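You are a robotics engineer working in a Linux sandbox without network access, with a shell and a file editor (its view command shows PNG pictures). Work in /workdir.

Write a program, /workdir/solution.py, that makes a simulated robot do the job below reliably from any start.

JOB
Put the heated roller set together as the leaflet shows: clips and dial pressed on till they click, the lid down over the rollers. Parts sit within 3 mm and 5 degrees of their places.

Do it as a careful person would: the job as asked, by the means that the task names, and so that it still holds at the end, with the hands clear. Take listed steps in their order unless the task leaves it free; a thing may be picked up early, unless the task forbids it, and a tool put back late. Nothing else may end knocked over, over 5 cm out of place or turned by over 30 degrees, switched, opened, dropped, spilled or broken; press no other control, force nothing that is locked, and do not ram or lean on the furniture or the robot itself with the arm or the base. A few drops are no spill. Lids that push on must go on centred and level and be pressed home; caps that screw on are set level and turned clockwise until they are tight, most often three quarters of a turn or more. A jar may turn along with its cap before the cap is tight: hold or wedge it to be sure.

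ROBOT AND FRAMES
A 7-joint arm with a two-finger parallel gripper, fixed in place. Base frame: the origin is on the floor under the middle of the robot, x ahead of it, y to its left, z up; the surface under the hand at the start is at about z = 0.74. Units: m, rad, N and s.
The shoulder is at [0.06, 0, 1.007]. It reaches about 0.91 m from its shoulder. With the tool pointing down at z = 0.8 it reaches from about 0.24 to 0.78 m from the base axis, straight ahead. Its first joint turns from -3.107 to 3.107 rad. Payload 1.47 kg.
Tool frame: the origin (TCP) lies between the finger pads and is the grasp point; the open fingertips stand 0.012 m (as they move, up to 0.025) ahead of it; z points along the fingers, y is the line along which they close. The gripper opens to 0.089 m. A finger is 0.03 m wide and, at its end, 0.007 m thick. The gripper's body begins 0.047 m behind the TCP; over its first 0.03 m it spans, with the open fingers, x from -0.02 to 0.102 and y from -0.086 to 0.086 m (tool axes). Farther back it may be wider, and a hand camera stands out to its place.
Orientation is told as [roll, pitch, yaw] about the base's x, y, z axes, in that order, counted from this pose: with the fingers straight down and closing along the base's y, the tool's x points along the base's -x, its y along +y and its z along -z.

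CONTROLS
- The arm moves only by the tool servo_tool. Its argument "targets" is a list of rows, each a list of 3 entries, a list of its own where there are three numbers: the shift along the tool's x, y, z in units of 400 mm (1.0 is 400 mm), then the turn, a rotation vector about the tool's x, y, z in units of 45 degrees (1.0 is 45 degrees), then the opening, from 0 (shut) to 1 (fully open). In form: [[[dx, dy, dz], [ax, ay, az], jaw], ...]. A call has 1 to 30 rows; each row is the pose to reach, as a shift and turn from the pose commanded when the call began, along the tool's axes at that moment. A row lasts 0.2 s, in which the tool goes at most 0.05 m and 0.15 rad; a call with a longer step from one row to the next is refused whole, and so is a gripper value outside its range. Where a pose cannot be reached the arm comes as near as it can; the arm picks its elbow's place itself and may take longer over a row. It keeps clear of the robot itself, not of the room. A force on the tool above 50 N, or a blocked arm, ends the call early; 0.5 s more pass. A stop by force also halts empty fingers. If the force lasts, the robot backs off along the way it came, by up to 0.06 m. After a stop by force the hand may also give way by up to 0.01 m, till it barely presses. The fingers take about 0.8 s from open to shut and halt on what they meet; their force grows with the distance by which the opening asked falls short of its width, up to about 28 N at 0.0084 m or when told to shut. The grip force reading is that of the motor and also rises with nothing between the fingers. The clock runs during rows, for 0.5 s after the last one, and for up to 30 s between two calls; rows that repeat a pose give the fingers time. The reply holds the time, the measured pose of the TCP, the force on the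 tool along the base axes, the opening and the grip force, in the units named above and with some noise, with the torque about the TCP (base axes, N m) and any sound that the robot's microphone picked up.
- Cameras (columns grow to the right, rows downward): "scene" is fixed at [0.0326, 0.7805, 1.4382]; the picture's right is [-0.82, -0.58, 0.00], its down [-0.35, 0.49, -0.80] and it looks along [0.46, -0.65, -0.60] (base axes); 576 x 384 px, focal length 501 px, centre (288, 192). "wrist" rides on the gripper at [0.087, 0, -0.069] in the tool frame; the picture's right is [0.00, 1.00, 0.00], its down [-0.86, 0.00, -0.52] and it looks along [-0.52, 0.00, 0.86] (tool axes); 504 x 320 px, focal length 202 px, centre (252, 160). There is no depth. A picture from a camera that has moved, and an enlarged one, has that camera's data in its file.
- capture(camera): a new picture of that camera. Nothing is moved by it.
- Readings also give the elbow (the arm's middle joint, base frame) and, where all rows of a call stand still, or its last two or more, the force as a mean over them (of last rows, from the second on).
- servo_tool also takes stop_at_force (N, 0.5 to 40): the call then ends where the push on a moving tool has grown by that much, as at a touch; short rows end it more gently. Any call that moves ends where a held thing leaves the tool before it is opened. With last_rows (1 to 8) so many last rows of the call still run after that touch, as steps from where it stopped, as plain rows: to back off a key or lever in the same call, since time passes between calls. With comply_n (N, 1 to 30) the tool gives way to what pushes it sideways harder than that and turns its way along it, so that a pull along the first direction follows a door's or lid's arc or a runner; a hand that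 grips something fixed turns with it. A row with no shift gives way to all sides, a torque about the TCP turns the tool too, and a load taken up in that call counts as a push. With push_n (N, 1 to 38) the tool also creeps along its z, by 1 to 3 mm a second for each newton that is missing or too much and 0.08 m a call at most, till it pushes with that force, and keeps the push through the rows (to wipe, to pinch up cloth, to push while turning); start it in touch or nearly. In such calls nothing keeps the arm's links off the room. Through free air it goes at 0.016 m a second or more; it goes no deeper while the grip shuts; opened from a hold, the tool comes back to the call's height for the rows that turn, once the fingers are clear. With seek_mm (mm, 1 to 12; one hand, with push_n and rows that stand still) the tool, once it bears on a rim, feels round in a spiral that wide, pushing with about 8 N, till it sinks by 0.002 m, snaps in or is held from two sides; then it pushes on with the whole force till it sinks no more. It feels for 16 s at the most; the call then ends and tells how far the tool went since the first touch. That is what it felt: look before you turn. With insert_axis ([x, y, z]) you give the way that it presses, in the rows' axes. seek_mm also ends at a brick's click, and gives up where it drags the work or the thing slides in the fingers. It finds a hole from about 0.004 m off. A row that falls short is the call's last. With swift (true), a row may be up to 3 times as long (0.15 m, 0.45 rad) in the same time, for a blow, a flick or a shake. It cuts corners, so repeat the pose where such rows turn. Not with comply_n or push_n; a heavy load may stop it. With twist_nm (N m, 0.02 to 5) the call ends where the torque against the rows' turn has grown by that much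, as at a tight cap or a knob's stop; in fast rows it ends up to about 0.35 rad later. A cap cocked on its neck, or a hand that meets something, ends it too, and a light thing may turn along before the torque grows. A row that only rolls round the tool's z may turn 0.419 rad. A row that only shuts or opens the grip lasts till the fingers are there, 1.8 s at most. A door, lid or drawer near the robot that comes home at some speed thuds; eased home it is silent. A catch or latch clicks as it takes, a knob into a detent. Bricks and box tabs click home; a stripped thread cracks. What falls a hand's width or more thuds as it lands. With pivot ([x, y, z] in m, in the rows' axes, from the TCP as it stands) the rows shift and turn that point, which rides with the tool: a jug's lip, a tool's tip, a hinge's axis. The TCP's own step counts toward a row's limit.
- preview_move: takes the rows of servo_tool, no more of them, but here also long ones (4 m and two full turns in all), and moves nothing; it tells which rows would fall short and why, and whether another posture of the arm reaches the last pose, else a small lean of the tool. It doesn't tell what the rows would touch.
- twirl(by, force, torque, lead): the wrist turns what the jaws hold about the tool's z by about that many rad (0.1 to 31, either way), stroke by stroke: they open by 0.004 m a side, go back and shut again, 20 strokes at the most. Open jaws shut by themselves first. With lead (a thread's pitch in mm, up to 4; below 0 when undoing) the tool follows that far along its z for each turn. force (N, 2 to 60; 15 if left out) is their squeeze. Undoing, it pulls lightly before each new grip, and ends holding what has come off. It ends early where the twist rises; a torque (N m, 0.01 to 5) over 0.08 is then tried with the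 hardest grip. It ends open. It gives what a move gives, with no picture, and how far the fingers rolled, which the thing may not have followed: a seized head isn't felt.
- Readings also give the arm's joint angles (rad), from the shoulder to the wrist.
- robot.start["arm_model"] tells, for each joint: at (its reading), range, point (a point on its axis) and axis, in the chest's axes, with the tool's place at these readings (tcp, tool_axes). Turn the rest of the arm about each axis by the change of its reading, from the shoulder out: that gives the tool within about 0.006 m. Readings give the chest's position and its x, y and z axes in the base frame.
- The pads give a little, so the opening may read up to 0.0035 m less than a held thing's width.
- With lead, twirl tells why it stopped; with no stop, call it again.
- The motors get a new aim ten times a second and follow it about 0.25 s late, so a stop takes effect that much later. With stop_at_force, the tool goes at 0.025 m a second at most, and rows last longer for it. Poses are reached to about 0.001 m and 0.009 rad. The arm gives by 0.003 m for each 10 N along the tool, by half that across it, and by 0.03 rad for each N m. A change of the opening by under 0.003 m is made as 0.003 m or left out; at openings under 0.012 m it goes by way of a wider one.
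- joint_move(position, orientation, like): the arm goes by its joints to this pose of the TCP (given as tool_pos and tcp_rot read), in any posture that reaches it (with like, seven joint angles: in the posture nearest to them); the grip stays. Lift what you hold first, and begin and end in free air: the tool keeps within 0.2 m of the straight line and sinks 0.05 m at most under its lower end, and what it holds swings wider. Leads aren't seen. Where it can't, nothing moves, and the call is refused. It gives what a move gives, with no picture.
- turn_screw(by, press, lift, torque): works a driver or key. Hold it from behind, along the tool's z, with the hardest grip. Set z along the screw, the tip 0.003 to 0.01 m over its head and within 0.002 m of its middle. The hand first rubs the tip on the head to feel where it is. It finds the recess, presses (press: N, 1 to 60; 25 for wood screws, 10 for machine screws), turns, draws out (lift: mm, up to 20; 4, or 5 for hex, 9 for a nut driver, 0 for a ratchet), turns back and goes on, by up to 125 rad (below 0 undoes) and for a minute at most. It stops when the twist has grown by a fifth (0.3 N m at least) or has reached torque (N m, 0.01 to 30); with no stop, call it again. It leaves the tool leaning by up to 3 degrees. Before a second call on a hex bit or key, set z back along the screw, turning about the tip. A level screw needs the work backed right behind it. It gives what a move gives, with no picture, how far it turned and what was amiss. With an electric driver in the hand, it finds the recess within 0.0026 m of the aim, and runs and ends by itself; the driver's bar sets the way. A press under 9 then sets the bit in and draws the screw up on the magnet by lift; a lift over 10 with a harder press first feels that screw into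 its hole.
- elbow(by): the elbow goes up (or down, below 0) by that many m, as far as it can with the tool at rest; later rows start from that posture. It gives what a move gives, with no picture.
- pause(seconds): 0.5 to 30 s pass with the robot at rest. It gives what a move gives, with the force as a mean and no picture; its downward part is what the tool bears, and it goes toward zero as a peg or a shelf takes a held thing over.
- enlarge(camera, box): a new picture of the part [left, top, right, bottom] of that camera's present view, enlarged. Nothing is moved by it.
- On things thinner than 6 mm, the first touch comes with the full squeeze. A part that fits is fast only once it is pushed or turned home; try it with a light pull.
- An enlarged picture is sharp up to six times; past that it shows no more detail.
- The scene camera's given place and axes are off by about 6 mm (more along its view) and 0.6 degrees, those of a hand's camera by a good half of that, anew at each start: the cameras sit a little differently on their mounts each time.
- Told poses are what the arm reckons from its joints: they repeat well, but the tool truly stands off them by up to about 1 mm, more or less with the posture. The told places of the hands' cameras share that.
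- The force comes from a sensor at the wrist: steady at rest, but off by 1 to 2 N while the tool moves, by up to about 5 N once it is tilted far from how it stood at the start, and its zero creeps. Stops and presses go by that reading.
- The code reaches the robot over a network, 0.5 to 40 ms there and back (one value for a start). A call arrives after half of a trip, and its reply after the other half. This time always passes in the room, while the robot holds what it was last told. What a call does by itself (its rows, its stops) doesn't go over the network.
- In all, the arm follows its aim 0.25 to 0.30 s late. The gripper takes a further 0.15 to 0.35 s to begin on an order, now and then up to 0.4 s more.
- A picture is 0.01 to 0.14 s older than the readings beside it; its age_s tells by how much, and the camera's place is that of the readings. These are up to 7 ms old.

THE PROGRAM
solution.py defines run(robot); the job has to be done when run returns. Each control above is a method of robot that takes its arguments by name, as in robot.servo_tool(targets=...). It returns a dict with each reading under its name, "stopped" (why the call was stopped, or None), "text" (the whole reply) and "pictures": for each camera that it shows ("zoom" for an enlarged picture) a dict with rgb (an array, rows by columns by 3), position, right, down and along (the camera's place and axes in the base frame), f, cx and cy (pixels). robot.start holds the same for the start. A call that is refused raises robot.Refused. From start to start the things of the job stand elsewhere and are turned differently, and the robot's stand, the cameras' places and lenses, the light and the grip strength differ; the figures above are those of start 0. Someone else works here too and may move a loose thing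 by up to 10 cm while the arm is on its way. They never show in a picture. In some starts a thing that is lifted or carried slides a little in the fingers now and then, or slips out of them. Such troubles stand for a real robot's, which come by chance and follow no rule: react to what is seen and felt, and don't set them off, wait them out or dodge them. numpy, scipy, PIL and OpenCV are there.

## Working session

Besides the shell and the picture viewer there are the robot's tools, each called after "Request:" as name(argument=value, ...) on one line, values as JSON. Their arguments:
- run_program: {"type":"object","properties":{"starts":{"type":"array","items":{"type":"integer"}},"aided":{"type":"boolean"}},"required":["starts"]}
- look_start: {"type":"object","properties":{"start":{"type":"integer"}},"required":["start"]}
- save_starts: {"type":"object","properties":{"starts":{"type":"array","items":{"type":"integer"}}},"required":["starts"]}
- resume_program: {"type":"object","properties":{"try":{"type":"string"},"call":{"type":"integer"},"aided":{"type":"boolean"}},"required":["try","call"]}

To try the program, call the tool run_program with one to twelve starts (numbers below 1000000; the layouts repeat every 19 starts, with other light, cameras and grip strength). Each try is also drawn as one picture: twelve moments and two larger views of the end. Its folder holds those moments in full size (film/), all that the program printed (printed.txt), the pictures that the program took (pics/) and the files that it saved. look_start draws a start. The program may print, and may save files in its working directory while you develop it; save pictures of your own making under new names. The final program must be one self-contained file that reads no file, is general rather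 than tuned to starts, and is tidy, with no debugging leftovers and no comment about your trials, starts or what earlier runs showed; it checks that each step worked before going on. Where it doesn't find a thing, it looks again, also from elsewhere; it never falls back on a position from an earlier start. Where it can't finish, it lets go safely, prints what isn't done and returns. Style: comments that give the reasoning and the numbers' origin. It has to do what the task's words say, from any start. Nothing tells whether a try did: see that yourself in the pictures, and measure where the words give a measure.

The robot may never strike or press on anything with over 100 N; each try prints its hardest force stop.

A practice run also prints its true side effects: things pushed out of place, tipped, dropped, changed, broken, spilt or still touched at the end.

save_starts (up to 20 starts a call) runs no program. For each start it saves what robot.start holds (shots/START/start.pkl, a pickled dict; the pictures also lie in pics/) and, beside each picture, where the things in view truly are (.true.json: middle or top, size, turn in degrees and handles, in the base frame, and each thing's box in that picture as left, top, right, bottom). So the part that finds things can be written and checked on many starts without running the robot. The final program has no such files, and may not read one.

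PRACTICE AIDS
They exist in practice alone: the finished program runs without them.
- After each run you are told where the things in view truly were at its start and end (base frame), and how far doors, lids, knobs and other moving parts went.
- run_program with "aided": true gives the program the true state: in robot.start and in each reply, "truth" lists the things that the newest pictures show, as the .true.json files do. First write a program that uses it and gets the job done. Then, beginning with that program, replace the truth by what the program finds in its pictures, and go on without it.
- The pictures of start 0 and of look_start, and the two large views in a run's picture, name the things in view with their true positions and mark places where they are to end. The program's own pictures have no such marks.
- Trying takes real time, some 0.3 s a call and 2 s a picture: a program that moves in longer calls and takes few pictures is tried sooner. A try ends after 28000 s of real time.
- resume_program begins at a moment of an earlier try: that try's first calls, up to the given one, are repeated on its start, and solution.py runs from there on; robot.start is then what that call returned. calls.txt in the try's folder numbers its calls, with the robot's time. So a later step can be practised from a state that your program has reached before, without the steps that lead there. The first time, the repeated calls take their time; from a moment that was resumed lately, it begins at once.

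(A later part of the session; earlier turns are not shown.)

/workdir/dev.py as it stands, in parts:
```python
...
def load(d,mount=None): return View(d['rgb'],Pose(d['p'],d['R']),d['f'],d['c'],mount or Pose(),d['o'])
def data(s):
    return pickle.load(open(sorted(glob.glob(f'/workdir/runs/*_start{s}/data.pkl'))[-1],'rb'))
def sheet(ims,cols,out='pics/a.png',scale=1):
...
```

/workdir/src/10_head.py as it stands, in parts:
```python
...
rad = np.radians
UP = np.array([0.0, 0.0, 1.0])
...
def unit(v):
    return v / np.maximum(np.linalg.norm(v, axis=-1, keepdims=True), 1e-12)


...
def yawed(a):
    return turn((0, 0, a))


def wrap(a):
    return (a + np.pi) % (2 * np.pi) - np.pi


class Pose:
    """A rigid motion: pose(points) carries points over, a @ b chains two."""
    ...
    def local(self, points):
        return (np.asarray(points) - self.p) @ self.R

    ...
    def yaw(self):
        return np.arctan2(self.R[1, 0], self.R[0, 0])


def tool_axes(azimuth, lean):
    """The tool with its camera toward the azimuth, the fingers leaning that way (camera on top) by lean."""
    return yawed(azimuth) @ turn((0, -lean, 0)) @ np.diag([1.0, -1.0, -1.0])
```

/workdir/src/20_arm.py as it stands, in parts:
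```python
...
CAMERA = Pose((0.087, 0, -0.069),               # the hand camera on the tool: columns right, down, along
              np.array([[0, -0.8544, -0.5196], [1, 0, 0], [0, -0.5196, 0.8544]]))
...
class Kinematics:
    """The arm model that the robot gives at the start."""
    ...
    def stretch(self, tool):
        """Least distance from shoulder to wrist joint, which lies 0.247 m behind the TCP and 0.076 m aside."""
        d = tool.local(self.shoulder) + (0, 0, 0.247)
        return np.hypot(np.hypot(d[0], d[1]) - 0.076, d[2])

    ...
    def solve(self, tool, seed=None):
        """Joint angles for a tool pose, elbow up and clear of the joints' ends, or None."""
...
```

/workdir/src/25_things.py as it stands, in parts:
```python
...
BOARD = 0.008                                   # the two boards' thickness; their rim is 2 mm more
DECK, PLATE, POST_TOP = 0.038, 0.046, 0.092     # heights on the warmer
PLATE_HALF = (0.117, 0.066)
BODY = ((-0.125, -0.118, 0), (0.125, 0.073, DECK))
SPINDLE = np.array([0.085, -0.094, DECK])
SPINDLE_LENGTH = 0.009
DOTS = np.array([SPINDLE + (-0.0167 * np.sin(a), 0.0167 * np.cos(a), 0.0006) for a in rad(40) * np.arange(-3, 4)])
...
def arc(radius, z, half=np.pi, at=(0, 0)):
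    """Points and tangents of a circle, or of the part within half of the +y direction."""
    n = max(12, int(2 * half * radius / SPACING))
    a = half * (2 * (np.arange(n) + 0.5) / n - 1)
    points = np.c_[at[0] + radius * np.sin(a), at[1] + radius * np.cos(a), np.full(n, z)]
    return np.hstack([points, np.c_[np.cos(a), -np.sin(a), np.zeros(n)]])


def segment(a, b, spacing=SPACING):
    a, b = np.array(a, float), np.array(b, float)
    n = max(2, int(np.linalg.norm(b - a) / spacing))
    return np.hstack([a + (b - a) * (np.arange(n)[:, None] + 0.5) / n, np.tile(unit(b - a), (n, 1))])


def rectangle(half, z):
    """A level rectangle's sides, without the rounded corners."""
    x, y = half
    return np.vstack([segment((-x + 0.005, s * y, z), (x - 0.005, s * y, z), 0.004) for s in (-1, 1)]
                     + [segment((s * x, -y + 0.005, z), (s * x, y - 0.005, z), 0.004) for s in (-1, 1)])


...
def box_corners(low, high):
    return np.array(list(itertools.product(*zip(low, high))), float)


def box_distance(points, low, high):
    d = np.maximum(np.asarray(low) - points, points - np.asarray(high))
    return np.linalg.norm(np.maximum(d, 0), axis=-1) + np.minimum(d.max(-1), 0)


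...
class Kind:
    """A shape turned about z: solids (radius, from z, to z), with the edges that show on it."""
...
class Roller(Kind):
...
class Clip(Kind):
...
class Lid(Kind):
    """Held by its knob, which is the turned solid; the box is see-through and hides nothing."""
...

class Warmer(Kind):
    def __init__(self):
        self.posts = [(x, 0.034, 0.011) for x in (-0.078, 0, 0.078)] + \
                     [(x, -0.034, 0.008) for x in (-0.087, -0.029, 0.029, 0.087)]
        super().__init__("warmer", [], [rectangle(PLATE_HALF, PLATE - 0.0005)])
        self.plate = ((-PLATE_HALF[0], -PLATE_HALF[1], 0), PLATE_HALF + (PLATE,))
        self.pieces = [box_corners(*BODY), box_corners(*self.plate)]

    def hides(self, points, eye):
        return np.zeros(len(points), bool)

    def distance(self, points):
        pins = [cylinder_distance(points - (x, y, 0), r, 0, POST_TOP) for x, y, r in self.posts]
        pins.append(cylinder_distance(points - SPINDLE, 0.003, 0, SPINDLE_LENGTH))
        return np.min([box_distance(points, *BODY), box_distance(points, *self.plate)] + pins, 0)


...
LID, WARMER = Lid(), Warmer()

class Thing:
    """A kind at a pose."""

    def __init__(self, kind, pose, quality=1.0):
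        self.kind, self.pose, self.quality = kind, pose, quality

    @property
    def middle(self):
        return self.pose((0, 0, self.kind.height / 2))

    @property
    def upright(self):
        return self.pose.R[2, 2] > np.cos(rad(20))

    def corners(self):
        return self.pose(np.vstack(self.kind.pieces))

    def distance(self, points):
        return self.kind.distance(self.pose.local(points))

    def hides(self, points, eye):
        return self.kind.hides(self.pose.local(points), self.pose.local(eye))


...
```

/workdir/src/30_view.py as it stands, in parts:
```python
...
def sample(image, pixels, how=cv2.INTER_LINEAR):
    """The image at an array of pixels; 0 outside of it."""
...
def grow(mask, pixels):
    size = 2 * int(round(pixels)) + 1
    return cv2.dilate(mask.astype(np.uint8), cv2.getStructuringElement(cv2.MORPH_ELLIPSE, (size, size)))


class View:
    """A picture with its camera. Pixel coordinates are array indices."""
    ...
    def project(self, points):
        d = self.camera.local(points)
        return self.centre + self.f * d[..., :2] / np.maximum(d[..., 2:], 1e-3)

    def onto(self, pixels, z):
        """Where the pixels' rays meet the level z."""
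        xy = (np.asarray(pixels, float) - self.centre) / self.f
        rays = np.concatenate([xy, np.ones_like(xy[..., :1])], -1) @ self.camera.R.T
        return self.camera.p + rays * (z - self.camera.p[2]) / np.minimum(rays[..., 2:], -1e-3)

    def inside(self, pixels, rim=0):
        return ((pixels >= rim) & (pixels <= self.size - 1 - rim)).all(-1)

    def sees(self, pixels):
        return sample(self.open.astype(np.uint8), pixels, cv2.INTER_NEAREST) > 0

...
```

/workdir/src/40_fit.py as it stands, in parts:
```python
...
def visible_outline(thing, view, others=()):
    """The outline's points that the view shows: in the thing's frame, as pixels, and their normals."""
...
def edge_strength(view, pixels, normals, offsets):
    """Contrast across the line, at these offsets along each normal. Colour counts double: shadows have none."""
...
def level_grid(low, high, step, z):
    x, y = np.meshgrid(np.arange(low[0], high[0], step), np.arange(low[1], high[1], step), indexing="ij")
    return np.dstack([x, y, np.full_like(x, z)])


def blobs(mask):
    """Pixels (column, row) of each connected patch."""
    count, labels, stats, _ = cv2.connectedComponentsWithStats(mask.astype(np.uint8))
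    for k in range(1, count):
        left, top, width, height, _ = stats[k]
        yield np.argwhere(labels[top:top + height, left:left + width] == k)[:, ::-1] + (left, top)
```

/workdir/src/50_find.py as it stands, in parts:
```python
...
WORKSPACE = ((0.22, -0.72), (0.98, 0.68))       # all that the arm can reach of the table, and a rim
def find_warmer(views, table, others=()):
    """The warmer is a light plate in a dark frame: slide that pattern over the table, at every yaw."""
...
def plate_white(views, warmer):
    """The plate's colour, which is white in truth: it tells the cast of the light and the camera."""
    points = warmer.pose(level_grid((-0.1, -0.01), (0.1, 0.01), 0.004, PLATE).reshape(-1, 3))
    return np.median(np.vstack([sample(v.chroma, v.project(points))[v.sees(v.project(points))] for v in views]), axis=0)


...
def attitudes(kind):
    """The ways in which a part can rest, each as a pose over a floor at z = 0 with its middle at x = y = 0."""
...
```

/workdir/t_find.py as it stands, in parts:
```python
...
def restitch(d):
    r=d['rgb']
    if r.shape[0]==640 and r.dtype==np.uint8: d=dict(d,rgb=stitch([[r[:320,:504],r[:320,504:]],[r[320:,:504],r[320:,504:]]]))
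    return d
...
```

```bash
cd /workdir; cat src/50_find.py dev.py t_find.py exp_data.py
```

```text
# ---------------------------------------------------------------- finding things

WORKSPACE = ((0.22, -0.72), (0.98, 0.68))       # all that the arm can reach of the table, and a rim


def find_warmer(views, table, others=()):
    """The warmer is a light plate in a dark frame: slide that pattern over the table, at every yaw."""
    step = 0.004
    grid = level_grid(*WORKSPACE, step, table + DECK + 0.004)
    total, count = np.zeros(grid.shape[:2], np.float32), np.zeros(grid.shape[:2], np.float32)
    for view in views:
        grey = np.log(cv2.blur(view.smooth.max(-1), (3, 3)) + 10)
        pixels = view.project(grid)
        seen = view.sees(pixels)
        total += seen * np.clip(sample(grey, pixels) - np.median(grey[view.open]), -0.7, 0.15)
        count += seen
    plan = np.pad(total / np.maximum(count, 1), 45)
    local = level_grid((-0.18, -0.18), (0.181, 0.181), step, 0.01)
    found = []
    for yaw in rad(np.arange(0, 360, 4)):
        points = local @ yawed(yaw)
        plate = box_distance(points, *WARMER.plate) < -0.003
        frame = (box_distance(points, *BODY) < 0) & (box_distance(points, *WARMER.plate) > 0)
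        pattern = (plate / plate.sum() - frame / frame.sum()).astype(np.float32)
        score = cv2.matchTemplate(plan, pattern, cv2.TM_CCORR)
        at = np.unravel_index(score.argmax(), score.shape)
        found.append((score[at], Pose((*grid[at][:2], table), yawed(yaw))))
    score, pose = max(found, key=lambda f: f[0])
    warmer = fit(Thing(WARMER, pose), views, (0.01, 0.01, 0.001, 1e-4, 1e-4, 0.1), (0.008, 0.005, 0.003, 0.002), others)
    return warmer if score > 0.25 and warmer.quality > 0.3 else None


def plate_white(views, warmer):
    """The plate's colour, which is white in truth: it tells the cast of the light and the camera."""
    points = warmer.pose(level_grid((-0.1, -0.01), (0.1, 0.01), 0.004, PLATE).reshape(-1, 3))
    return np.median(np.vstack([sample(v.chroma, v.project(points))[v.sees(v.project(points))] for v in views]), axis=0)


def find_dots(view, warmer):
    """Centres of the white dots round the spindle, as (index, pixel) pairs; the guess may be 15 mm off."""
    guess = view.project(warmer.pose(DOTS))
    scale = view.scale(warmer.pose(SPINDLE))
    grey = view.smooth.mean(-1)
    relief = cv2.morphologyEx(grey, cv2.MORPH_TOPHAT, np.ones((int(0.005 * scale) | 1,) * 2)) * view.open
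    centres = []
    for pixels in blobs(relief > 35):
        span = np.ptp(pixels, axis=0) + 1
        if 0.0005 * scale < span.min() and span.max() < 0.0045 * scale and span.max() < 1.8 * span.min():
            weight = relief[pixels[:, 1], pixels[:, 0]] - 35
            centres.append(weight @ pixels / weight.sum())
    centres, best = np.array(centres).reshape(-1, 2), []
    for shift in (centres[:, None] - guess).reshape(-1, 2):
        if np.linalg.norm(shift) < 0.015 * scale:
            apart = np.linalg.norm((guess + shift)[:, None] - centres, axis=-1)
            pairs = [(k, centres[apart[k].argmin()]) for k in range(len(DOTS)) if apart[k].min() < 0.0009 * scale]
            best = max(best, pairs, key=len)
    return best if len(best) >= 6 else []


def calibrate(sightings, warmer):
    """The camera's true mount and the warmer's pose that fit the dots in all views, and the worst miss in m."""
    def unpack(x):
        return Pose(x[:3], turn(x[3:6])), Pose(warmer.pose.p + x[6:9], yawed(warmer.pose.yaw + x[9]))

    def misses(x):
        mount, pose = unpack(x)
        out = []
        for view, pairs in sightings:
            d = (view.told @ mount).local(pose(DOTS[[k for k, _ in pairs]]))
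            out.append(d[:, :2] - (np.array([p for _, p in pairs]) - view.centre) / view.f * d[:, 2:])
        return np.concatenate(out).ravel()

    # The dots of a view share the arm's error of some 0.25 mm; the mount is told to 4 mm and 0.007 rad.
    x = least_squares(lambda x: np.r_[misses(x) / 0.0006, x[:3] / 0.004, x[3:6] / 0.007], np.zeros(10), x_scale=0.001).x
    return *unpack(x), np.abs(misses(x)).max()


def attitudes(kind):
    """The ways in which a part can rest, each as a pose over a floor at z = 0 with its middle at x = y = 0."""
    lying = turn((rad(90), 0, 0))
    if isinstance(kind, Clip):
        ways = [(np.eye(3), 360, 20), (lying, 180, 12), (lying.T, 180, 12)]       # on end, as an arch, on its back
    else:
        ways = [(np.eye(3), 1, 1), (turn((rad(93), 0, 0)), 360, 12)]              # the flange props a lying roller
    for R, span, step in ways:
        rim = np.vstack(kind.pieces + [ring(r, z) for r, z, _ in kind.solids if isinstance(kind, Roller)]) @ R.T
        middle = R @ (0, 0, kind.height / 2)
        for yaw in rad(np.arange(0, span, step)):
            yield Pose((0, 0, 0), yawed(yaw)) @ Pose((-middle[0], -middle[1], -rim[:, 2].min()), R)


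class PartSearch:
    """Explains the pink or purple pixels of some views, part by part."""

    def __init__(self, views, white, colour, known, floor):
        self.views, self.colour, self.floor = views, colour, floor
        self.masks, self.votes, self.taken = [], [], []
        for view in views:
            masks = colour_masks(view, white)
            own, other = masks[colour], masks["purple" if colour == "pink" else "pink"]
            unsure = ~view.open | other
            for thing in known:
                if thing.kind is LID:           # tinted much like a pale clip
                    behind = grow(silhouette(thing, view), 3) > 0
                    own = own & ~(behind & (masks["tint"] < 0.33))
            self.masks.append(own)
            self.votes.append(np.where(own, 1, np.where(unsure, 0, -1)).astype(np.float32))
        for thing in known:
            if thing.kind.colour:
                self.explain(thing)

    def explain(self, thing):
        for view, votes in zip(self.views, self.votes):
            votes[(grow(silhouette(thing, view), 0.0015 * view.scale(thing.middle)) > 0) & (votes > 0)] = 0
        self.taken.append(thing)

    def matter(self, grid):
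        """Where something unexplained of this colour is: some view says so, and none says otherwise."""
        votes = np.array([sample(votes, view.project(grid), cv2.INTER_NEAREST) for view, votes in zip(self.views, self.votes)])
        return (votes > 0).any(0) & (votes >= 0).all(0)

    def agreement(self, thing):
        """Share of the silhouette that has the colour, and share that no other part has explained yet."""
        votes = np.concatenate([v[silhouette(thing, view) > 0] for view, v in zip(self.views, self.votes)])
        return (votes > 0).sum() / max((votes != 0).sum(), 1), (votes > 0).sum() / max(len(votes), 1)

    def guesses(self, spot, kinds):
        """The best pose near the spot for each way of resting: colour inside the silhouette, none just outside."""
        offsets = level_grid((-0.03, -0.03), (0.031, 0.031), 0.002, 0)
        centre, windows = spot + 0.02 * UP, []
        for view, votes in zip(self.views, self.votes):
            scale, middle = view.scale(centre), view.project(centre)
            if view.inside(middle, -0.02 * scale):
                half, more = int(0.05 * scale), int(0.05 * scale)
                corner = np.round(middle).astype(int) - half
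                patch = sample(votes, np.dstack(np.meshgrid(*[np.arange(c - more, c + 2 * half + 1 + more) for c in corner])),
                               cv2.INTER_NEAREST)
                windows.append((view, scale, corner, np.array([2 * half + 1] * 2), patch,
                                view.project(centre + offsets) - middle + more))
        found = []
        for kind in kinds:
            for pose in attitudes(kind):
                thing, score = Thing(kind, pose.shifted(spot)), np.zeros(offsets.shape[:2])
                for view, scale, corner, size, patch, shifts in windows:
                    inside = silhouette(thing, view, corner, size)
                    pattern = (2.0 * inside - grow(inside, 0.003 * scale)).astype(np.float32)
                    score += sample(cv2.matchTemplate(patch, pattern, cv2.TM_CCORR), shifts) / scale ** 2
                at = np.unravel_index(score.argmax(), score.shape)
                found.append((score[at], Thing(kind, thing.pose.shifted(offsets[at]))))
        return [thing for _, thing in sorted(found, key=lambda f: -f[0])]

    def part_at(self, spot, kinds):
        tried, best, best_score = [], None, 0
        for guess in self.guesses(spot, kinds):
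            if any(t.kind is guess.kind and np.linalg.norm(t.middle - guess.middle) < 0.008
                   and np.linalg.norm(turn_of(t.pose.R.T @ guess.pose.R)) < rad(25) for t in tried):
                continue
            tried.append(guess)
            thing = fit(guess, self.views, (0.01, 0.01, 0.004, 0.03, 0.03, 0.3), (0.006, 0.004, 0.003, 0.0015, 0.001),
                        masks=self.masks)
            coloured, fresh = self.agreement(thing)
            score = thing.quality * coloured ** 2
            if coloured > 0.8 and fresh > 0.25 and thing.quality > 0.4 and score > best_score:
                best, best_score = thing, score
            if len(tried) == 5:
                break
        return best

    def run(self, kinds):
        """The parts, and points of whatever else has this colour (the cloth, mostly)."""
        step = 0.004
        grid = level_grid(*WORKSPACE, step, 0)
        grid[..., 2] = self.floor(grid)
        parts, done = [], np.zeros(grid.shape[:2], bool)
        for _ in range(30):
            matter = self.matter(grid + 0.012 * UP) | self.matter(grid + 0.024 * UP)
            depth = cv2.distanceTransform(matter.astype(np.uint8), cv2.DIST_L2, 5) * step
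            bulk = grow(depth > 0.045, 0.075 / step) > 0      # far wider than any huddle of parts
            dense = cv2.GaussianBlur(matter.astype(np.float32), (0, 0), 0.008 / step) * (~bulk & ~done)
            at = np.unravel_index(dense.argmax(), dense.shape)
            if dense[at] < 0.33:
                break
            part = self.part_at(grid[at], kinds)
            if part:
                parts.append(part)
                self.explain(part)
            else:
                done |= np.linalg.norm(grid - grid[at], axis=-1) < 0.03
        solid = cv2.morphologyEx(matter.astype(np.uint8), cv2.MORPH_OPEN, np.ones((3, 3))) > 0
        rest = grid[::2, ::2][solid[::2, ::2]]
        rest = np.vstack([rest + z * UP for z in np.arange(0.006, 0.08, 0.008)])
        return parts, rest[self.matter(rest)]
import glob,pickle,time,sys
import numpy as np
np.set_printoptions(precision=4,suppress=True,linewidth=170)
exec(''.join(open(f).read() for f in sorted(glob.glob('/workdir/src/*.py'))))
def load(d,mount=None): return View(d['rgb'],Pose(d['p'],d['R']),d['f'],d['c'],mount or Pose(),d['o'])
def data(s):
    return pickle.load(open(sorted(glob.glob(f'/workdir/runs/*_start{s}/data.pkl'))[-1],'rb'))
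def sheet(ims,cols,out='pics/a.png',scale=1):
    h=max(i.shape[0] for i in ims); w=max(i.shape[1] for i in ims); rows=-(-len(ims)//cols)
    W=np.zeros((h*rows,w*cols,3),np.uint8)
    for j,im in enumerate(ims):
        if im.ndim==2: im=np.dstack([im]*3)
        W[(j//cols)*h:(j//cols)*h+im.shape[0],(j%cols)*w:(j%cols)*w+im.shape[1]]=im
    if scale!=1: W=cv2.resize(W,None,fx=scale,fy=scale,interpolation=cv2.INTER_AREA)
    cv2.imwrite(out,W[...,::-1])
exec(open('dev.py').read())
def truth_thing(t):
    n=t['name']; K={'large roller':LARGE_ROLLER,'small roller':SMALL_ROLLER,'large roller clip':LARGE_CLIP,'small roller clip':SMALL_CLIP,'heat dial':DIAL,'warmer lid':LID}.get(n)
    if n=='roller warmer': return Thing(WARMER,Pose(t['centre'],yawed(rad(t['yaw'])))@Pose((0,0.0225,-0.046)))
    if K is None: return None
    R=yawed(rad(t['yaw']))@turn((rad(t['tilt']),0,0))
    off=-(K.radius-K.radius*np.cos(HALF_GAP))/2 if isinstance(K,Clip) else 0
    return Thing(K,Pose(t['centre'],R)@Pose((0,off,-K.height/2)))
def draw(view,things,im=None,col=(0,255,0)):
    im=np.clip(view.rgb,0,255).astype(np.uint8).copy() if im is None else im
    for t in things:
        for u in visible_outline(t,view)[1]: cv2.circle(im,tuple(np.round(u).astype(int).tolist()),0,col,-1)
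    return im
def restitch(d):
    r=d['rgb']
    if r.shape[0]==640 and r.dtype==np.uint8: d=dict(d,rgb=stitch([[r[:320,:504],r[:320,504:]],[r[320:,:504],r[320:,504:]]]))
    return d
def report(parts,T):
    out=[]
    for t in T:
        if t.kind is WARMER: continue
        c=[p for p in parts if p.kind is t.kind]
        if not c: continue
        p=min(c,key=lambda p:np.linalg.norm(p.middle-t.middle)); e=(p.middle-t.middle)*1000
        a=np.degrees(np.arccos(min(1,abs(p.pose.R[:,2]@t.pose.R[:,2])))); g=np.degrees(np.arccos(min(1,p.pose.R[:,1]@t.pose.R[:,1]))) if not isinstance(t.kind,Roller) else 0
        if t.kind is LID: g=min(g,180-g)
        if np.abs(e).max()>2 or max(a,g)>4 or p.quality<0.55: out.append(f"{t.kind.name}@{t.middle[:2]} e{np.round(e,1)} a{a:.0f} g{g:.0f} q{p.quality:.2f}")
    return out
if __name__=='__main__':
  for s in map(int,sys.argv[1:]):
    d=data(s); V=[load(restitch(v)) for v in d['survey']]; T=[x for x in map(truth_thing,d['truth']) if x]
    t0=time.time(); w=find_warmer(V,0.74); tw=[t for t in T if t.kind is WARMER][0]
    S=[(v,find_dots(v,w)) for v in map(load,d['dots'])]; n=[len(p) for _,p in S]; S=[x for x in S if x[1]]
    mount,wp,miss=calibrate(S,w) if len(S)>2 else (Pose(),w.pose,9)
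    print(s,'warmer q%.2f'%w.quality,(w.pose.p-tw.pose.p)*1000,n,'cal',np.round((wp.p-tw.pose.p)*1000,1),'%.1f'%np.degrees(wrap(wp.yaw-tw.pose.yaw)),'miss %.2f'%(miss*1000),np.round(mount.p*1000,1),'%.1fs'%(time.time()-t0))
    for v in V: v.remount(mount)
    w.pose=wp; white=plate_white(V,w); lid=[t for t in T if t.kind is LID]
    parts=[];rest=[]; t0=time.time()
    for col,kinds in (('pink',(SMALL_CLIP,SMALL_ROLLER)),('purple',(LARGE_CLIP,LARGE_ROLLER))):
        p,r=PartSearch(V,white,col,lid+parts,lambda g:0.744).run(kinds); parts+=p; rest.append(r)
    print('   ',[sum(p.kind is k for p in parts) for k in (LARGE_ROLLER,SMALL_ROLLER,LARGE_CLIP,SMALL_CLIP)],'rest',[len(r) for r in rest],'%.1fs'%(time.time()-t0),'minq %.2f'%min(p.quality for p in parts))
    for l in report(parts,T): print('      ',l)
    ims=[draw(v,parts+[w]) for v in V]
    for im,v in zip(ims,V):
        im[~v.open]//=2; im[~v.open,2]+=60
        for u in v.project(np.vstack(rest)): cv2.circle(im,tuple(np.round(u).astype(int).tolist()),0,(0,255,255),-1)
    sheet(ims,2,f'pics/f{s}.png',1)

import pickle, time
def dump(v): return dict(rgb=v.rgb,p=v.told.p,R=v.told.R,f=v.f,c=v.centre,o=v.opening)
def run(robot):
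    truth={}
    class Spy:
        start=robot.start; Refused=robot.Refused
        def __getattr__(s,n):
            def f(**k):
                r=getattr(robot,n)(**k)
                for t in r.get('truth') or []: truth[(t['name'],tuple(t['centre']))]=t
                return r
            return f
    arm=Arm(Spy()); eye=Eye(arm); out=dict(survey=[],dots=[])
    def go(T):
        q=arm.kin.solve(T)
        if q is None: print('noik'); return False
        try: return arm.swing(T,q)
        except robot.Refused as e: print(e); return False
    for x,y,lean in ((0.50,-0.42,25),(0.62,-0.15,38),(0.50,0.12,25),(0.62,0.38,38)):
        R=tool_axes(np.arctan2(y,x)*0.3,rad(lean))
        if go(Pose(np.array([x,y,1.14])-R@CAMERA.p,R)): out['survey'].append(dump(eye.doubled()))
    w=[t for t in truth.values() if t['name']=='roller warmer'][0]
    sp=Pose(w['centre'],yawed(rad(w['yaw'])))((0.085,-0.0715,-0.007))
    az=np.arctan2(sp[1],sp[0])
    for a,lean,d in ((0,31,0.19),(0,52,0.22),(100,12,0.22),(-100,12,0.22),(0,31,0.30)):
        if go(looking_at(sp,d,az+rad(a),rad(lean))): out['dots'].append(dump(eye.close(cube(sp,(0.03,0.03,0)))))
    if robot.start['tool_pos'][1]==0.2672:
        T=arm.aim
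        for k in range(8):
            G=T.shifted([(0.01,0,0),(0,0.01,0),(0,0,-0.02),(0,0,-0.021),(0,0,-0.021),(0.0005,0,-0.021),(0.001,0,-0.021),(0.05,0,0)][k])
            arm.move(G,rest=k%2); print(np.round((arm.pose.p-G.p)*1000,1),np.round(turn_of(G.R.T@arm.pose.R)*1000))
    arm.grip(0); print('grip',arm.reply['grip_force'])
    out['truth']=list(truth.values())
    pickle.dump(out,open('data.pkl','wb'))
```

View /workdir/start0/pics/000_scene.png

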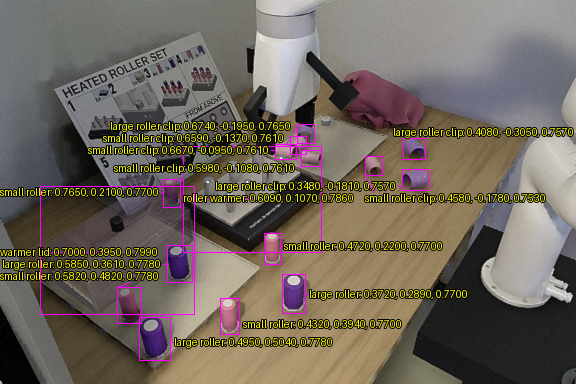

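View /workdir/pics/f21.png

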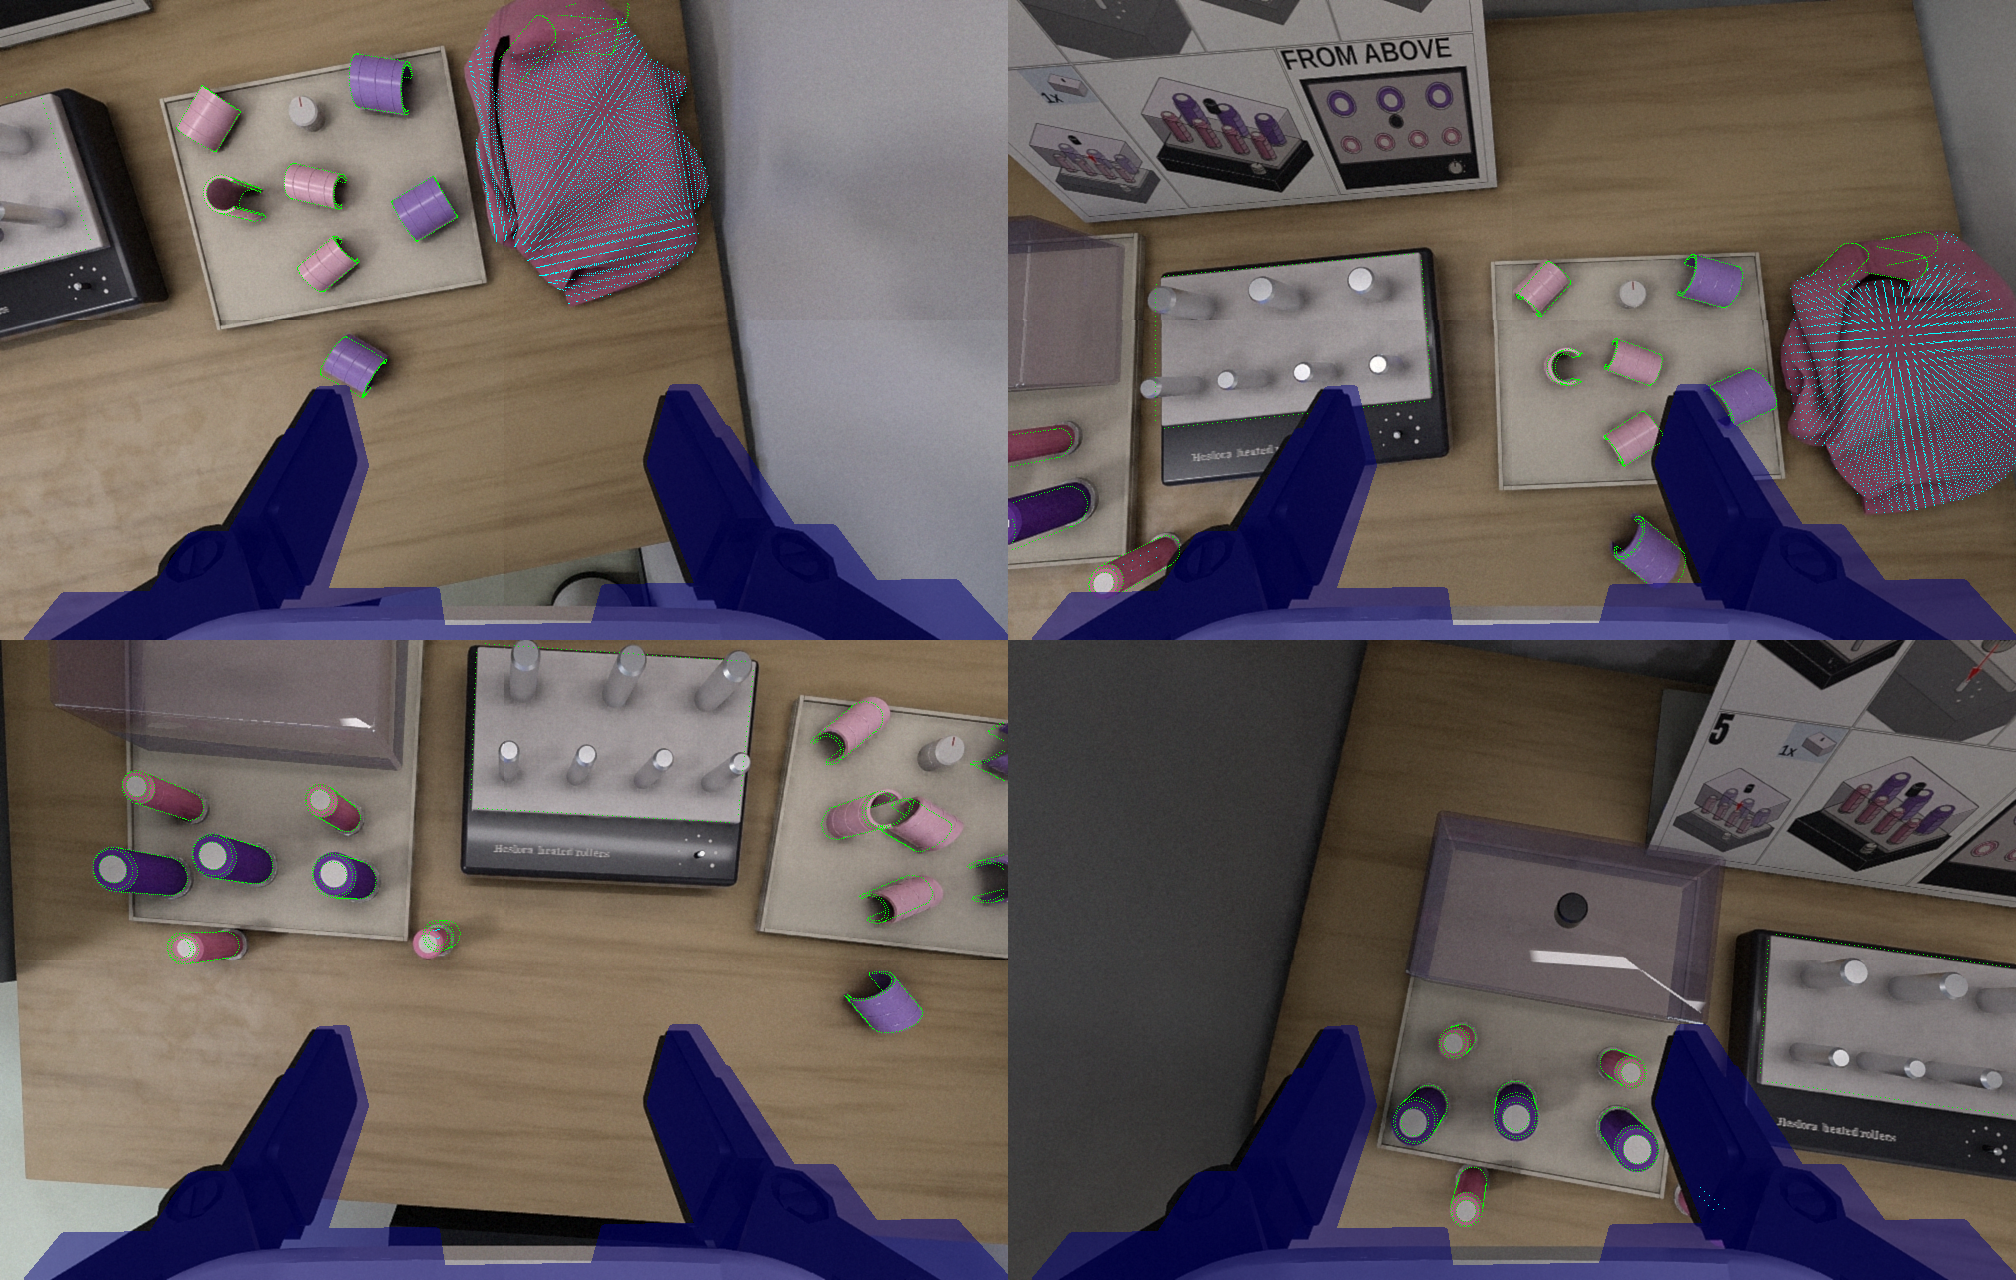

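```bash
cd /workdir; cat > t_plan.py <<'E'
exec(open('t_find.py').read().split("if __name__")[0])
ims=[]
for s in [0,20,21,22,23,24,26,27]:
    d=data(s); V=[load(restitch(v)) for v in d['survey']]
    w=find_warmer(V,0.74); white=plate_white(V,w)
    g=level_grid(*WORKSPACE,0.004,0.74)
    best=np.full(g.shape[:2],-9.0); rgb=np.zeros(g.shape,np.float32)
    for v in V:
        px=v.project(g); c=sample(cv2.blur(v.chroma,(3,3)),px)-white
        yellow=np.where(v.sees(px)&(c[...,0]+0.6*c[...,1]<0.11),c[...,0]-c[...,1],-9)
        rgb=np.where((yellow>best)[...,None],sample(v.smooth,px),rgb); best=np.maximum(best,yellow)
    ims+= [np.clip(rgb[::-1,::-1],0,255).astype(np.uint8), np.clip(best[::-1,::-1]*350,0,255).astype(np.uint8)]
    print(s,white,np.histogram(best[best>-1],np.arange(-0.1,0.9,0.05))[0]//100)
sheet(ims,4,'pics/a.png',1)
E
python3 t_plan.py
```

```text
0 [ 0.0304 -0.0326] [ 38  28  66  25  42   5  14  28  40 150 101  20   1   0   0   0   0   0   0]
20 [ 0.0431 -0.0132] [  2  38  93  61  35   4  14  18  83 148  77  14   0   0   0   0   0   0   0]
21 [0.0398 0.0084] [ 22  55  68  56  19  12  28  24  96 112  70  17   1   0   0   0   0   0   0]
22 [ 0.0671 -0.0521] [ 22  41  68  52  29   9  26 116  67  51  59  31   4   0   0   0   0   0   0]
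23 [ 0.0479 -0.0636] [ 30  51  60  40  36   6  13  22  98 116  69  15   2   0   0   0   0   0   0]
24 [ 0.0335 -0.0352] [  1  57  67  36  51   5  25  24  77 141  74  18   1   0   0   0   0   0   0]
26 [ 0.0654 -0.0529] [  8  42  73  64  26   3   9  32 147 117  45  11   1   0   0   0   0   0   0]
27 [ 0.038  -0.1003] [  2  18  65  65  53   7   6  28  63 103 115  46   7   0   0   0   0   0   0]
```

View /workdir/pics/a.png

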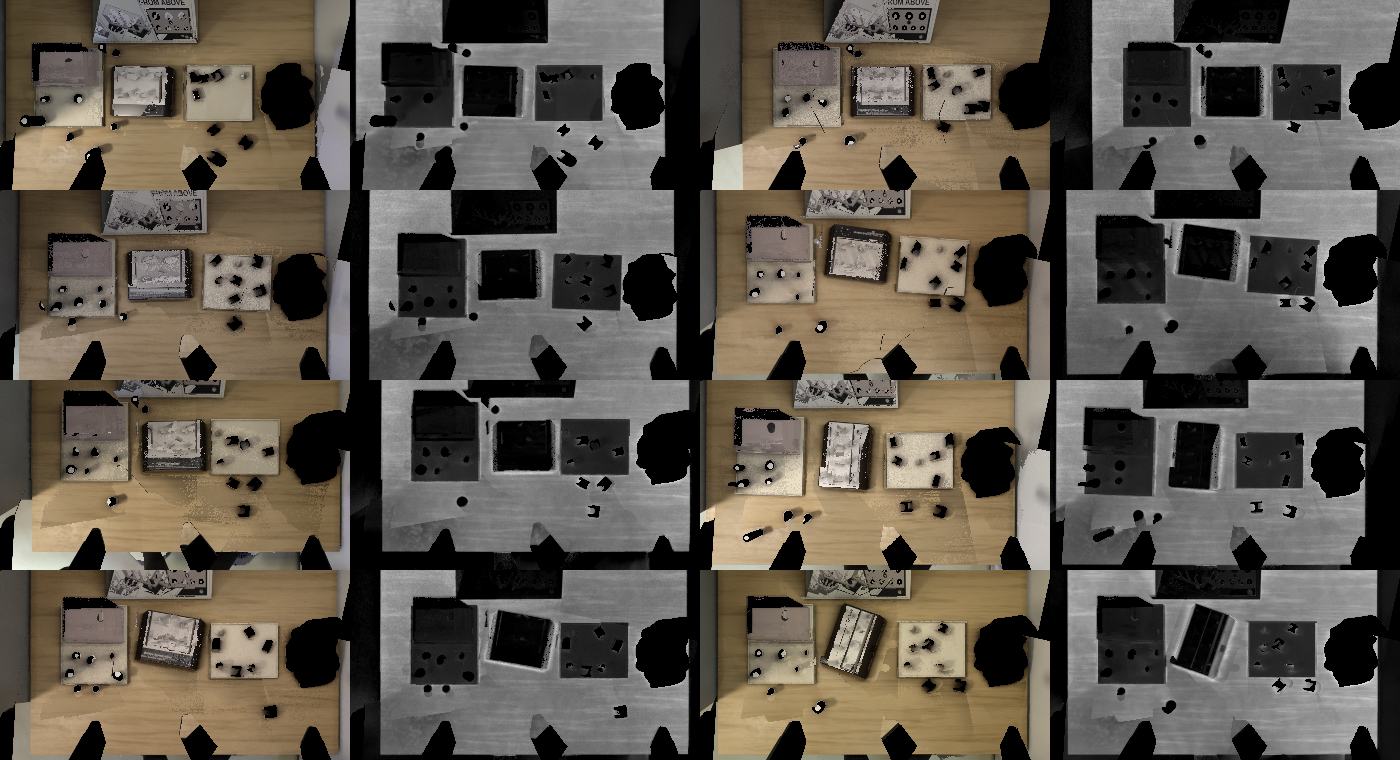

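```bash
cd /workdir; cat > t_cov.py <<'E'
exec(open('dev.py').read())
st=pickle.load(open('shots/0/start.pkl','rb')); kin=Kinematics(st)
def views(S,o):
    out=[]
    for x,y,z,lean,az in S:
        R=tool_axes(rad(az),rad(lean)); T=Pose(np.array([x,y,z])-R@CAMERA.p,R)
        print(kin.solve(T) is not None, '%.3f'%kin.stretch(T),end='; ')
        out.append(View(np.zeros((320,504,3)),T@CAMERA,202,(251.5,159.5),Pose(),o))
    print(); return out
g=level_grid(*WORKSPACE,0.004,0.77); ims=[]
A=[(0.50,-0.42,1.14,25,-12),(0.62,-0.15,1.14,38,-4),(0.50,0.12,1.14,25,4),(0.62,0.38,1.14,38,10)]
B=[(0.42,-0.32,1.14,20,0),(0.66,-0.36,1.14,38,-8),(0.44,0.04,1.14,20,0),(0.68,0.0,1.14,38,0),(0.42,0.34,1.14,20,0),(0.66,0.34,1.14,38,8)]
C=[(0.42,-0.24,1.14,20,0),(0.66,-0.36,1.14,35,-8),(0.66,0.0,1.14,35,0),(0.66,0.34,1.14,35,8),(0.42,0.24,1.14,20,0)]
for S in (A,B,C):
  for o in (0.089,0.012):
    V=views(S,o); n=sum(v.sees(v.project(g))&v.inside(v.project(g),10) for v in V)
    im=np.array([(0,0,0),(200,0,0),(120,120,0),(0,200,0)],np.uint8)[np.minimum(n,3)]
    cv2.rectangle(im,(int((-0.58+0.72)/.004),int((0.32-.22)/.004)),(int((0.55+0.72)/.004),int((0.86-.22)/.004)),(255,255,255))
    ims.append(im[::-1,::-1])
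sheet(ims,2,'pics/a.png',1)
E
python3 t_cov.py
```

```text
True 0.473; True 0.387; True 0.328; True 0.489; 
True 0.473; True 0.387; True 0.328; True 0.489; 
True 0.403; True 0.509; True 0.297; True 0.419; True 0.416; True 0.497; 
True 0.403; True 0.509; True 0.297; True 0.419; True 0.416; True 0.497; 
True 0.355; True 0.515; True 0.409; True 0.504; True 0.354; 
True 0.355; True 0.515; True 0.409; True 0.504; True 0.354; 
```

View /workdir/pics/a.png

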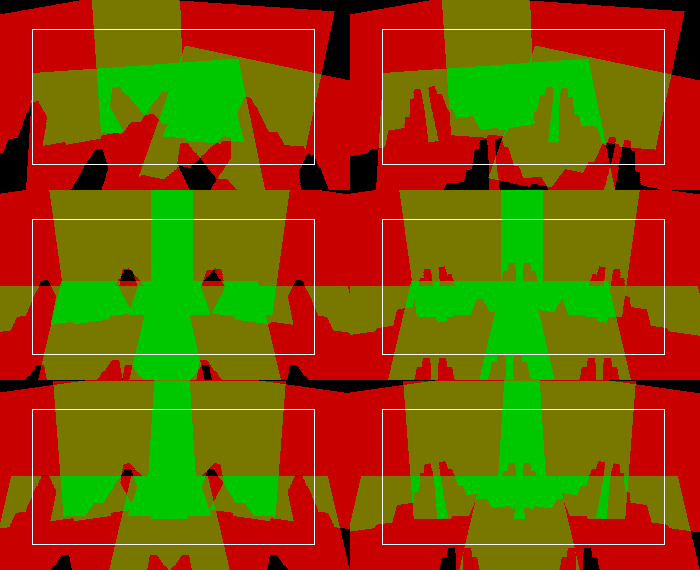

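```bash
cd /workdir; cat > t_cov.py <<'E'
exec(open('dev.py').read())
st=pickle.load(open('shots/0/start.pkl','rb')); kin=Kinematics(st)
V0=View(np.zeros((320,504,3)),CAMERA,202,(251.5,159.5),Pose(),0.012)
g=level_grid((0.30,-0.58),(0.87,0.56),0.01,0.77)
def cov(x,y,lean,z=1.14):
    R=tool_axes(0,rad(lean)); T=Pose(np.array([x,y,z])-R@CAMERA.p,R)
    if kin.stretch(T)>0.61: return None
    V0.camera=T@CAMERA; px=V0.project(g); d=unit(g-V0.camera.p)
    m=(V0.sees(px)&V0.inside(px,10)&(d[...,2]<-np.cos(rad(52)))).astype(np.uint8)
    return cv2.erode(m,np.ones((3,3)))
res=[]
for x1,x2,l1,l2,y1,y2 in itertools.product((0.36,0.40,0.44,0.48),(0.62,0.66,0.70),(10,20,30),(20,25,30,35),(0.3,0.35,0.4),(0.3,0.35,0.4)):
    c=[cov(x,y*s,l) for x,l,y in ((x1,l1,y1),(x2,l2,y2)) for s in (-1,0,1)]
    if any(k is None for k in c): continue
    n=sum(c); res.append(((n==0).mean()*5+(n==1).mean(),(n==0).mean(),x1,x2,l1,l2,y1,y2))
for r in sorted(res)[:6]: print(np.round(r,3))
E
python3 t_cov.py; python3 - <<'E'
import json,glob,numpy as np
P={}
for f in glob.glob('/workdir/shots/*/pics/*scene.true.json')+glob.glob('/workdir/shots/*/*scene.true.json'):
    d=json.load(open(f)); d=d if isinstance(d,list) else d.get('things',d)
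    for t in d: P.setdefault(t['name'],[]).append(t['centre'])
for k,v in P.items(): v=np.array(v); print(k,len(v),v.min(0),v.max(0))
E
```

```text
[ 0.145  0.     0.48   0.62  30.    30.     0.3    0.3  ]
[ 0.148  0.     0.48   0.66  30.    25.     0.3    0.3  ]
[ 0.154  0.     0.44   0.62  30.    30.     0.3    0.3  ]
[ 0.155  0.     0.44   0.66  30.    25.     0.3    0.3  ]
[ 0.156  0.     0.48   0.7   30.    20.     0.3    0.3  ]
[ 0.157  0.     0.44   0.62  30.    30.     0.35   0.3  ]
roller warmer 19 [ 0.605 -0.151  0.786] [0.71  0.107 0.786]
large roller 57 [0.343 0.063 0.77 ] [0.685 0.504 0.778]
small roller 76 [0.31  0.027 0.77 ] [0.855 0.504 0.778]
warmer lid 19 [0.7   0.145 0.799] [0.8   0.395 0.799]
large roller clip 57 [ 0.348 -0.496  0.757] [ 0.736 -0.091  0.77 ]
small roller clip 76 [ 0.333 -0.558  0.753] [ 0.77  -0.089  0.77 ]
```

```bash
cd /workdir; python3 - <<'E'
import re
s=open('src/25_things.py').read()
a=s.index('class Warmer(Kind):'); b=s.index('class Thing:')
s=s[:a]+'''class Dial(Kind):
    def __init__(self):
        super().__init__("dial", [(0.013, 0, 0.0165), (0.0115, 0, 0.018)],
                         [arc(0.0115, 0.018), arc(0.013, 0.0165), arc(0.013, 0)]
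                         + [segment((x, 0.0035, 0.0182), (x, 0.0105, 0.0182), 0.0007) for x in (-0.0006, 0.0006)])
        self.wall = (0, 0.0165)


class Warmer(Kind):
    """The base with its posts, and with the parts that sit on it (things in its own frame)."""

    def __init__(self, fitted=()):
        super().__init__("warmer", [], [rectangle(PLATE_HALF, PLATE - 0.0005)])
        self.pieces = [box_corners(*BODY), box_corners(*PLATE_BOX)]
        self.members = list(fitted)
        for x, y, r in POSTS:
            post = Kind("post", [(r, PLATE, POST_TOP - 0.002), (r - 0.002, PLATE, POST_TOP)], [arc(r - 0.002, POST_TOP)])
            self.members.append(Thing(post, Pose((x, y, 0))))

    def outline(self, eye):
        rows = [self.edges]
        for thing in self.members:
            own = thing.kind.outline(thing.pose.local(eye))
            rows.append(np.hstack([thing.pose(own[:, :3]), own[:, 3:] @ thing.pose.R.T]))
        return np.vstack(rows)

    def hides(self, points, eye):
        return np.any([thing.hides(points, eye) for thing in self.members], 0)

    def distance(self, points):
        return np.min([box_distance(points, *BODY), box_distance(points, *PLATE_BOX)]
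                      + [thing.distance(points) for thing in self.members], 0)


DIAL, LID = Dial(), Lid()
LARGE_ROLLER = Roller("large roller", 0.018, 0.011, "purple")
SMALL_ROLLER = Roller("small roller", 0.013, 0.008, "pink")
LARGE_CLIP = Clip("large clip", 0.0209, "purple")
SMALL_CLIP = Clip("small clip", 0.0159, "pink")


'''+s[b:]
s=s.replace('''PLATE_HALF = (0.117, 0.066)
''','''PLATE_HALF = (0.117, 0.066)
PLATE_BOX = ((-0.117, -0.066, 0), (0.117, 0.066, PLATE))
POSTS = [(x, 0.034, 0.011) for x in (-0.078, 0, 0.078)] + [(x, -0.034, 0.008) for x in (-0.087, -0.029, 0.029, 0.087)]
''')
open('src/25_things.py','w').write(s)

s=open('src/50_find.py').read()
s=s.replace('def find_warmer(views, table, others=()):','def find_warmer(views, table, kind):').replace('*WARMER.plate','*PLATE_BOX')
s=s.replace('fit(Thing(WARMER, pose), views, (0.01, 0.01, 0.001, 1e-4, 1e-4, 0.1), (0.008, 0.005, 0.003, 0.002), others)','fit(Thing(kind, pose), views, (0.01, 0.01, 0.001, 1e-4, 1e-4, 0.1), (0.008, 0.005, 0.003, 0.002))')
a=s.index('def attitudes(kind):')
s=s[:a]+'''class Ground:
    """Where the table is bare, and how high a thing stands: wood is far yellower than boards, leaflet or floor."""
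    STEP = 0.004

    def __init__(self, views, white, table):
        self.grid = level_grid(*WORKSPACE, self.STEP, table)
        self.bare = np.zeros(self.grid.shape[:2], bool)
        for view in views:
            pixels = view.project(self.grid)
            red, blue = np.moveaxis(sample(cv2.blur(view.chroma, (3, 3)), pixels) - white, -1, 0)
            self.bare |= view.sees(pixels) & (red - blue > 0.19) & (red + 0.6 * blue < 0.11)   # wood 0.25+, boards 0.1
        wide = cv2.morphologyEx((~self.bare).astype(np.uint8), cv2.MORPH_OPEN, np.ones((21, 21)))   # not parts' feet
        self.heights = table + BOARD * wide
        self.ends = self.grid[0, self.bare.sum(0) > 15, 1][[0, -1]]

    def __call__(self, points):
        cells = np.round((np.asarray(points)[..., :2] - WORKSPACE[0]) / self.STEP).astype(int)
        cells = np.clip(cells, 0, np.array(self.bare.shape) - 1)
        return self.heights[cells[..., 0], cells[..., 1]]


def peaks(score, grid, apart, count):
    """The grid points of the highest scores, some way apart."""
    score = score.copy()
    for _ in range(count):
        at = np.unravel_index(score.argmax(), score.shape)
        yield score[at], grid[at]
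        score[np.linalg.norm(grid - grid[at], axis=-1) < apart] = -np.inf


def find_lid(views, table):
    """The knob is a dark spot that all views put at one place; the top's edges then tell the yaw."""
    step = 0.003
    grid = level_grid(*WORKSPACE, step, table + BOARD + 0.091)
    radius = np.linalg.norm(level_grid((-0.03, -0.03), (0.031, 0.031), step, 0), axis=-1)
    darkness = np.full(grid.shape[:2], np.inf)
    for view in views:
        pixels = view.project(grid)
        grey = sample(np.log(view.smooth.max(-1) + 10), pixels)
        around, inside = [cv2.filter2D(grey, -1, k / k.sum()) for k in ((radius > 0.022) & (radius < 0.03), radius < 0.01)]
        darkness = np.where(grow(~view.sees(pixels), 0.02 / step), darkness, np.minimum(darkness, around - inside))
    found = []
    for _, knob in peaks(np.where(np.isfinite(darkness), darkness, 0), grid, 0.04, 4):
        def contrast(lid):
            outlines = [(view, *visible_outline(lid, view)[1:]) for view in views]
            return sum(np.minimum(edge_strength(view, pixels, normals, np.arange(-8, 9) / 2).max(1), 0.1).sum()
                       for view, pixels, normals in outlines if len(pixels))

        guess = max((Thing(LID, Pose(knob - 0.091 * UP, yawed(a))) for a in rad(np.arange(0, 180, 3))), key=contrast)
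        found.append(fit(guess, views, (0.01, 0.01, 0.005, 0.02, 0.02, 0.1), (0.006, 0.004, 0.002, 0.0015)))
    lid = max(found, key=lambda thing: thing.quality)
    return lid if lid.quality > 0.4 else None


def redness(view):
    """How much redder than its neighbourhood each pixel is."""
    red = view.chroma[..., 0]
    return red - cv2.GaussianBlur(red, (0, 0), 0.01 * view.f)


def point_dial(dial, views):
    """Turn the dial about its axis till its pointer lies on the reddest radius; that redness is returned too."""
    angles = rad(np.arange(0, 360, 2))
    radii = np.array([[yawed(a) @ (0, r, DIAL.height) for r in np.linspace(0.004, 0.010, 7)] for a in angles])
    total, count = np.zeros(len(angles)), np.zeros(len(angles))
    for view in views:
        pixels = view.project(dial.pose(radii))
        total += (sample(view.chroma[..., 0], pixels) * view.sees(pixels)).sum(1)
        count += view.sees(pixels).sum(1)
    red = total / np.maximum(count, 1)
    return Thing(DIAL, dial.pose @ Pose(R=yawed(angles[red.argmax()])), dial.quality), red.max() - np.median(red)


def find_dial(views, white, ground):
    """The pointer is a short red stroke on white; the dial's middle lies 7 mm from it, toward one of its ends."""
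    strokes = []
    for view in views:
        plain = np.abs(cv2.medianBlur(view.chroma[..., 0], 5) - white[0]) < 0.25
        red = redness(view)
        for pixels in blobs((red > 0.06) & view.open):
            if 5 <= len(pixels) <= 80:
                points = view.onto(pixels, ground(view.onto(pixels[0], ground.heights.max())) + DIAL.height)
                middle = points.mean(0)
                _, sizes, axes = np.linalg.svd((points - middle) / np.sqrt(len(points)), full_matrices=False)
                near = view.project(middle + 0.004 * np.outer((-1, 1), axes[1]))
                beside = sample(view.chroma, near) - white
                if 0.0014 < sizes[0] < 0.0035 and sizes[1] < 0.0012 and np.abs(beside).max() < 0.1:
                    strokes.append((red[pixels[:, 1], pixels[:, 0]].sum(), middle, axes[0]))
    found = []
    for _, middle, along in sorted(strokes, key=lambda s: -s[0])[:10]:
        for way in (along, -along):
            pose = Pose(middle - 0.007 * way - DIAL.height * UP, yawed(np.arctan2(-way[0], way[1])))
            dial = fit(Thing(DIAL, pose), views, (0.004, 0.004, 0.004, 0.03, 0.03, 0.1), (0.003, 0.002, 0.0015, 0.001))
            dial, red = point_dial(dial, views)
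            found.append((dial.quality * min(red, 0.1), dial))
    score, dial = max(found, key=lambda f: f[0], default=(0, None))
    return dial if score > 0.02 else None


'''+s[a:]
s=s.replace("        plain = np.abs(cv2.medianBlur(view.chroma[..., 0], 5) - white[0]) < 0.25\n","")
open('src/50_find.py','w').write(s)
s=open('t_find.py').read().split("if __name__")[0].replace('Thing(WARMER,','Thing(Warmer(),').replace('t.kind is WARMER','isinstance(t.kind,Warmer)')
open('t_find.py','w').write(s)
E
cat > t_lid.py <<'E'
exec(open('t_find.py').read())
for s in [0,20,21,22,23,24,25,26,27,28]:
    d=data(s); V=[load(restitch(v)) for v in d['survey']]; T=[x for x in map(truth_thing,d['truth']) if x]
    w=find_warmer(V,0.74,Warmer()); white=plate_white(V,w); g=Ground(V,white,0.74)
    t0=time.time(); lid=find_lid(V,0.74); t1=time.time(); dial=find_dial(V,white,g); t2=time.time()
    o=f'{s} w{w.quality:.2f} ends{g.ends}'
    for x,k in ((lid,LID),(dial,DIAL)):
        t=[t for t in T if t.kind is k][0]
        o+=f' | {k.name} '+(f'{np.round((x.middle-t.middle)*1000,1)} {np.degrees(wrap(x.pose.yaw-t.pose.yaw)):.1f} q{x.quality:.2f}' if x else 'NONE')
    print(o,'%.1f %.1f'%(t1-t0,t2-t1), 'red %.2f'%point_dial(dial,V)[1] if dial else '')
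E
python3 t_lid.py
```

```text
Traceback (most recent call last):
  File "/workdir/t_lid.py", line 8, in <module>
    t=[t for t in T if t.kind is k][0]
      ~~~~~~~~~~~~~~~~~~~~~~~~~~~~~^^^
IndexError: list index out of range
```

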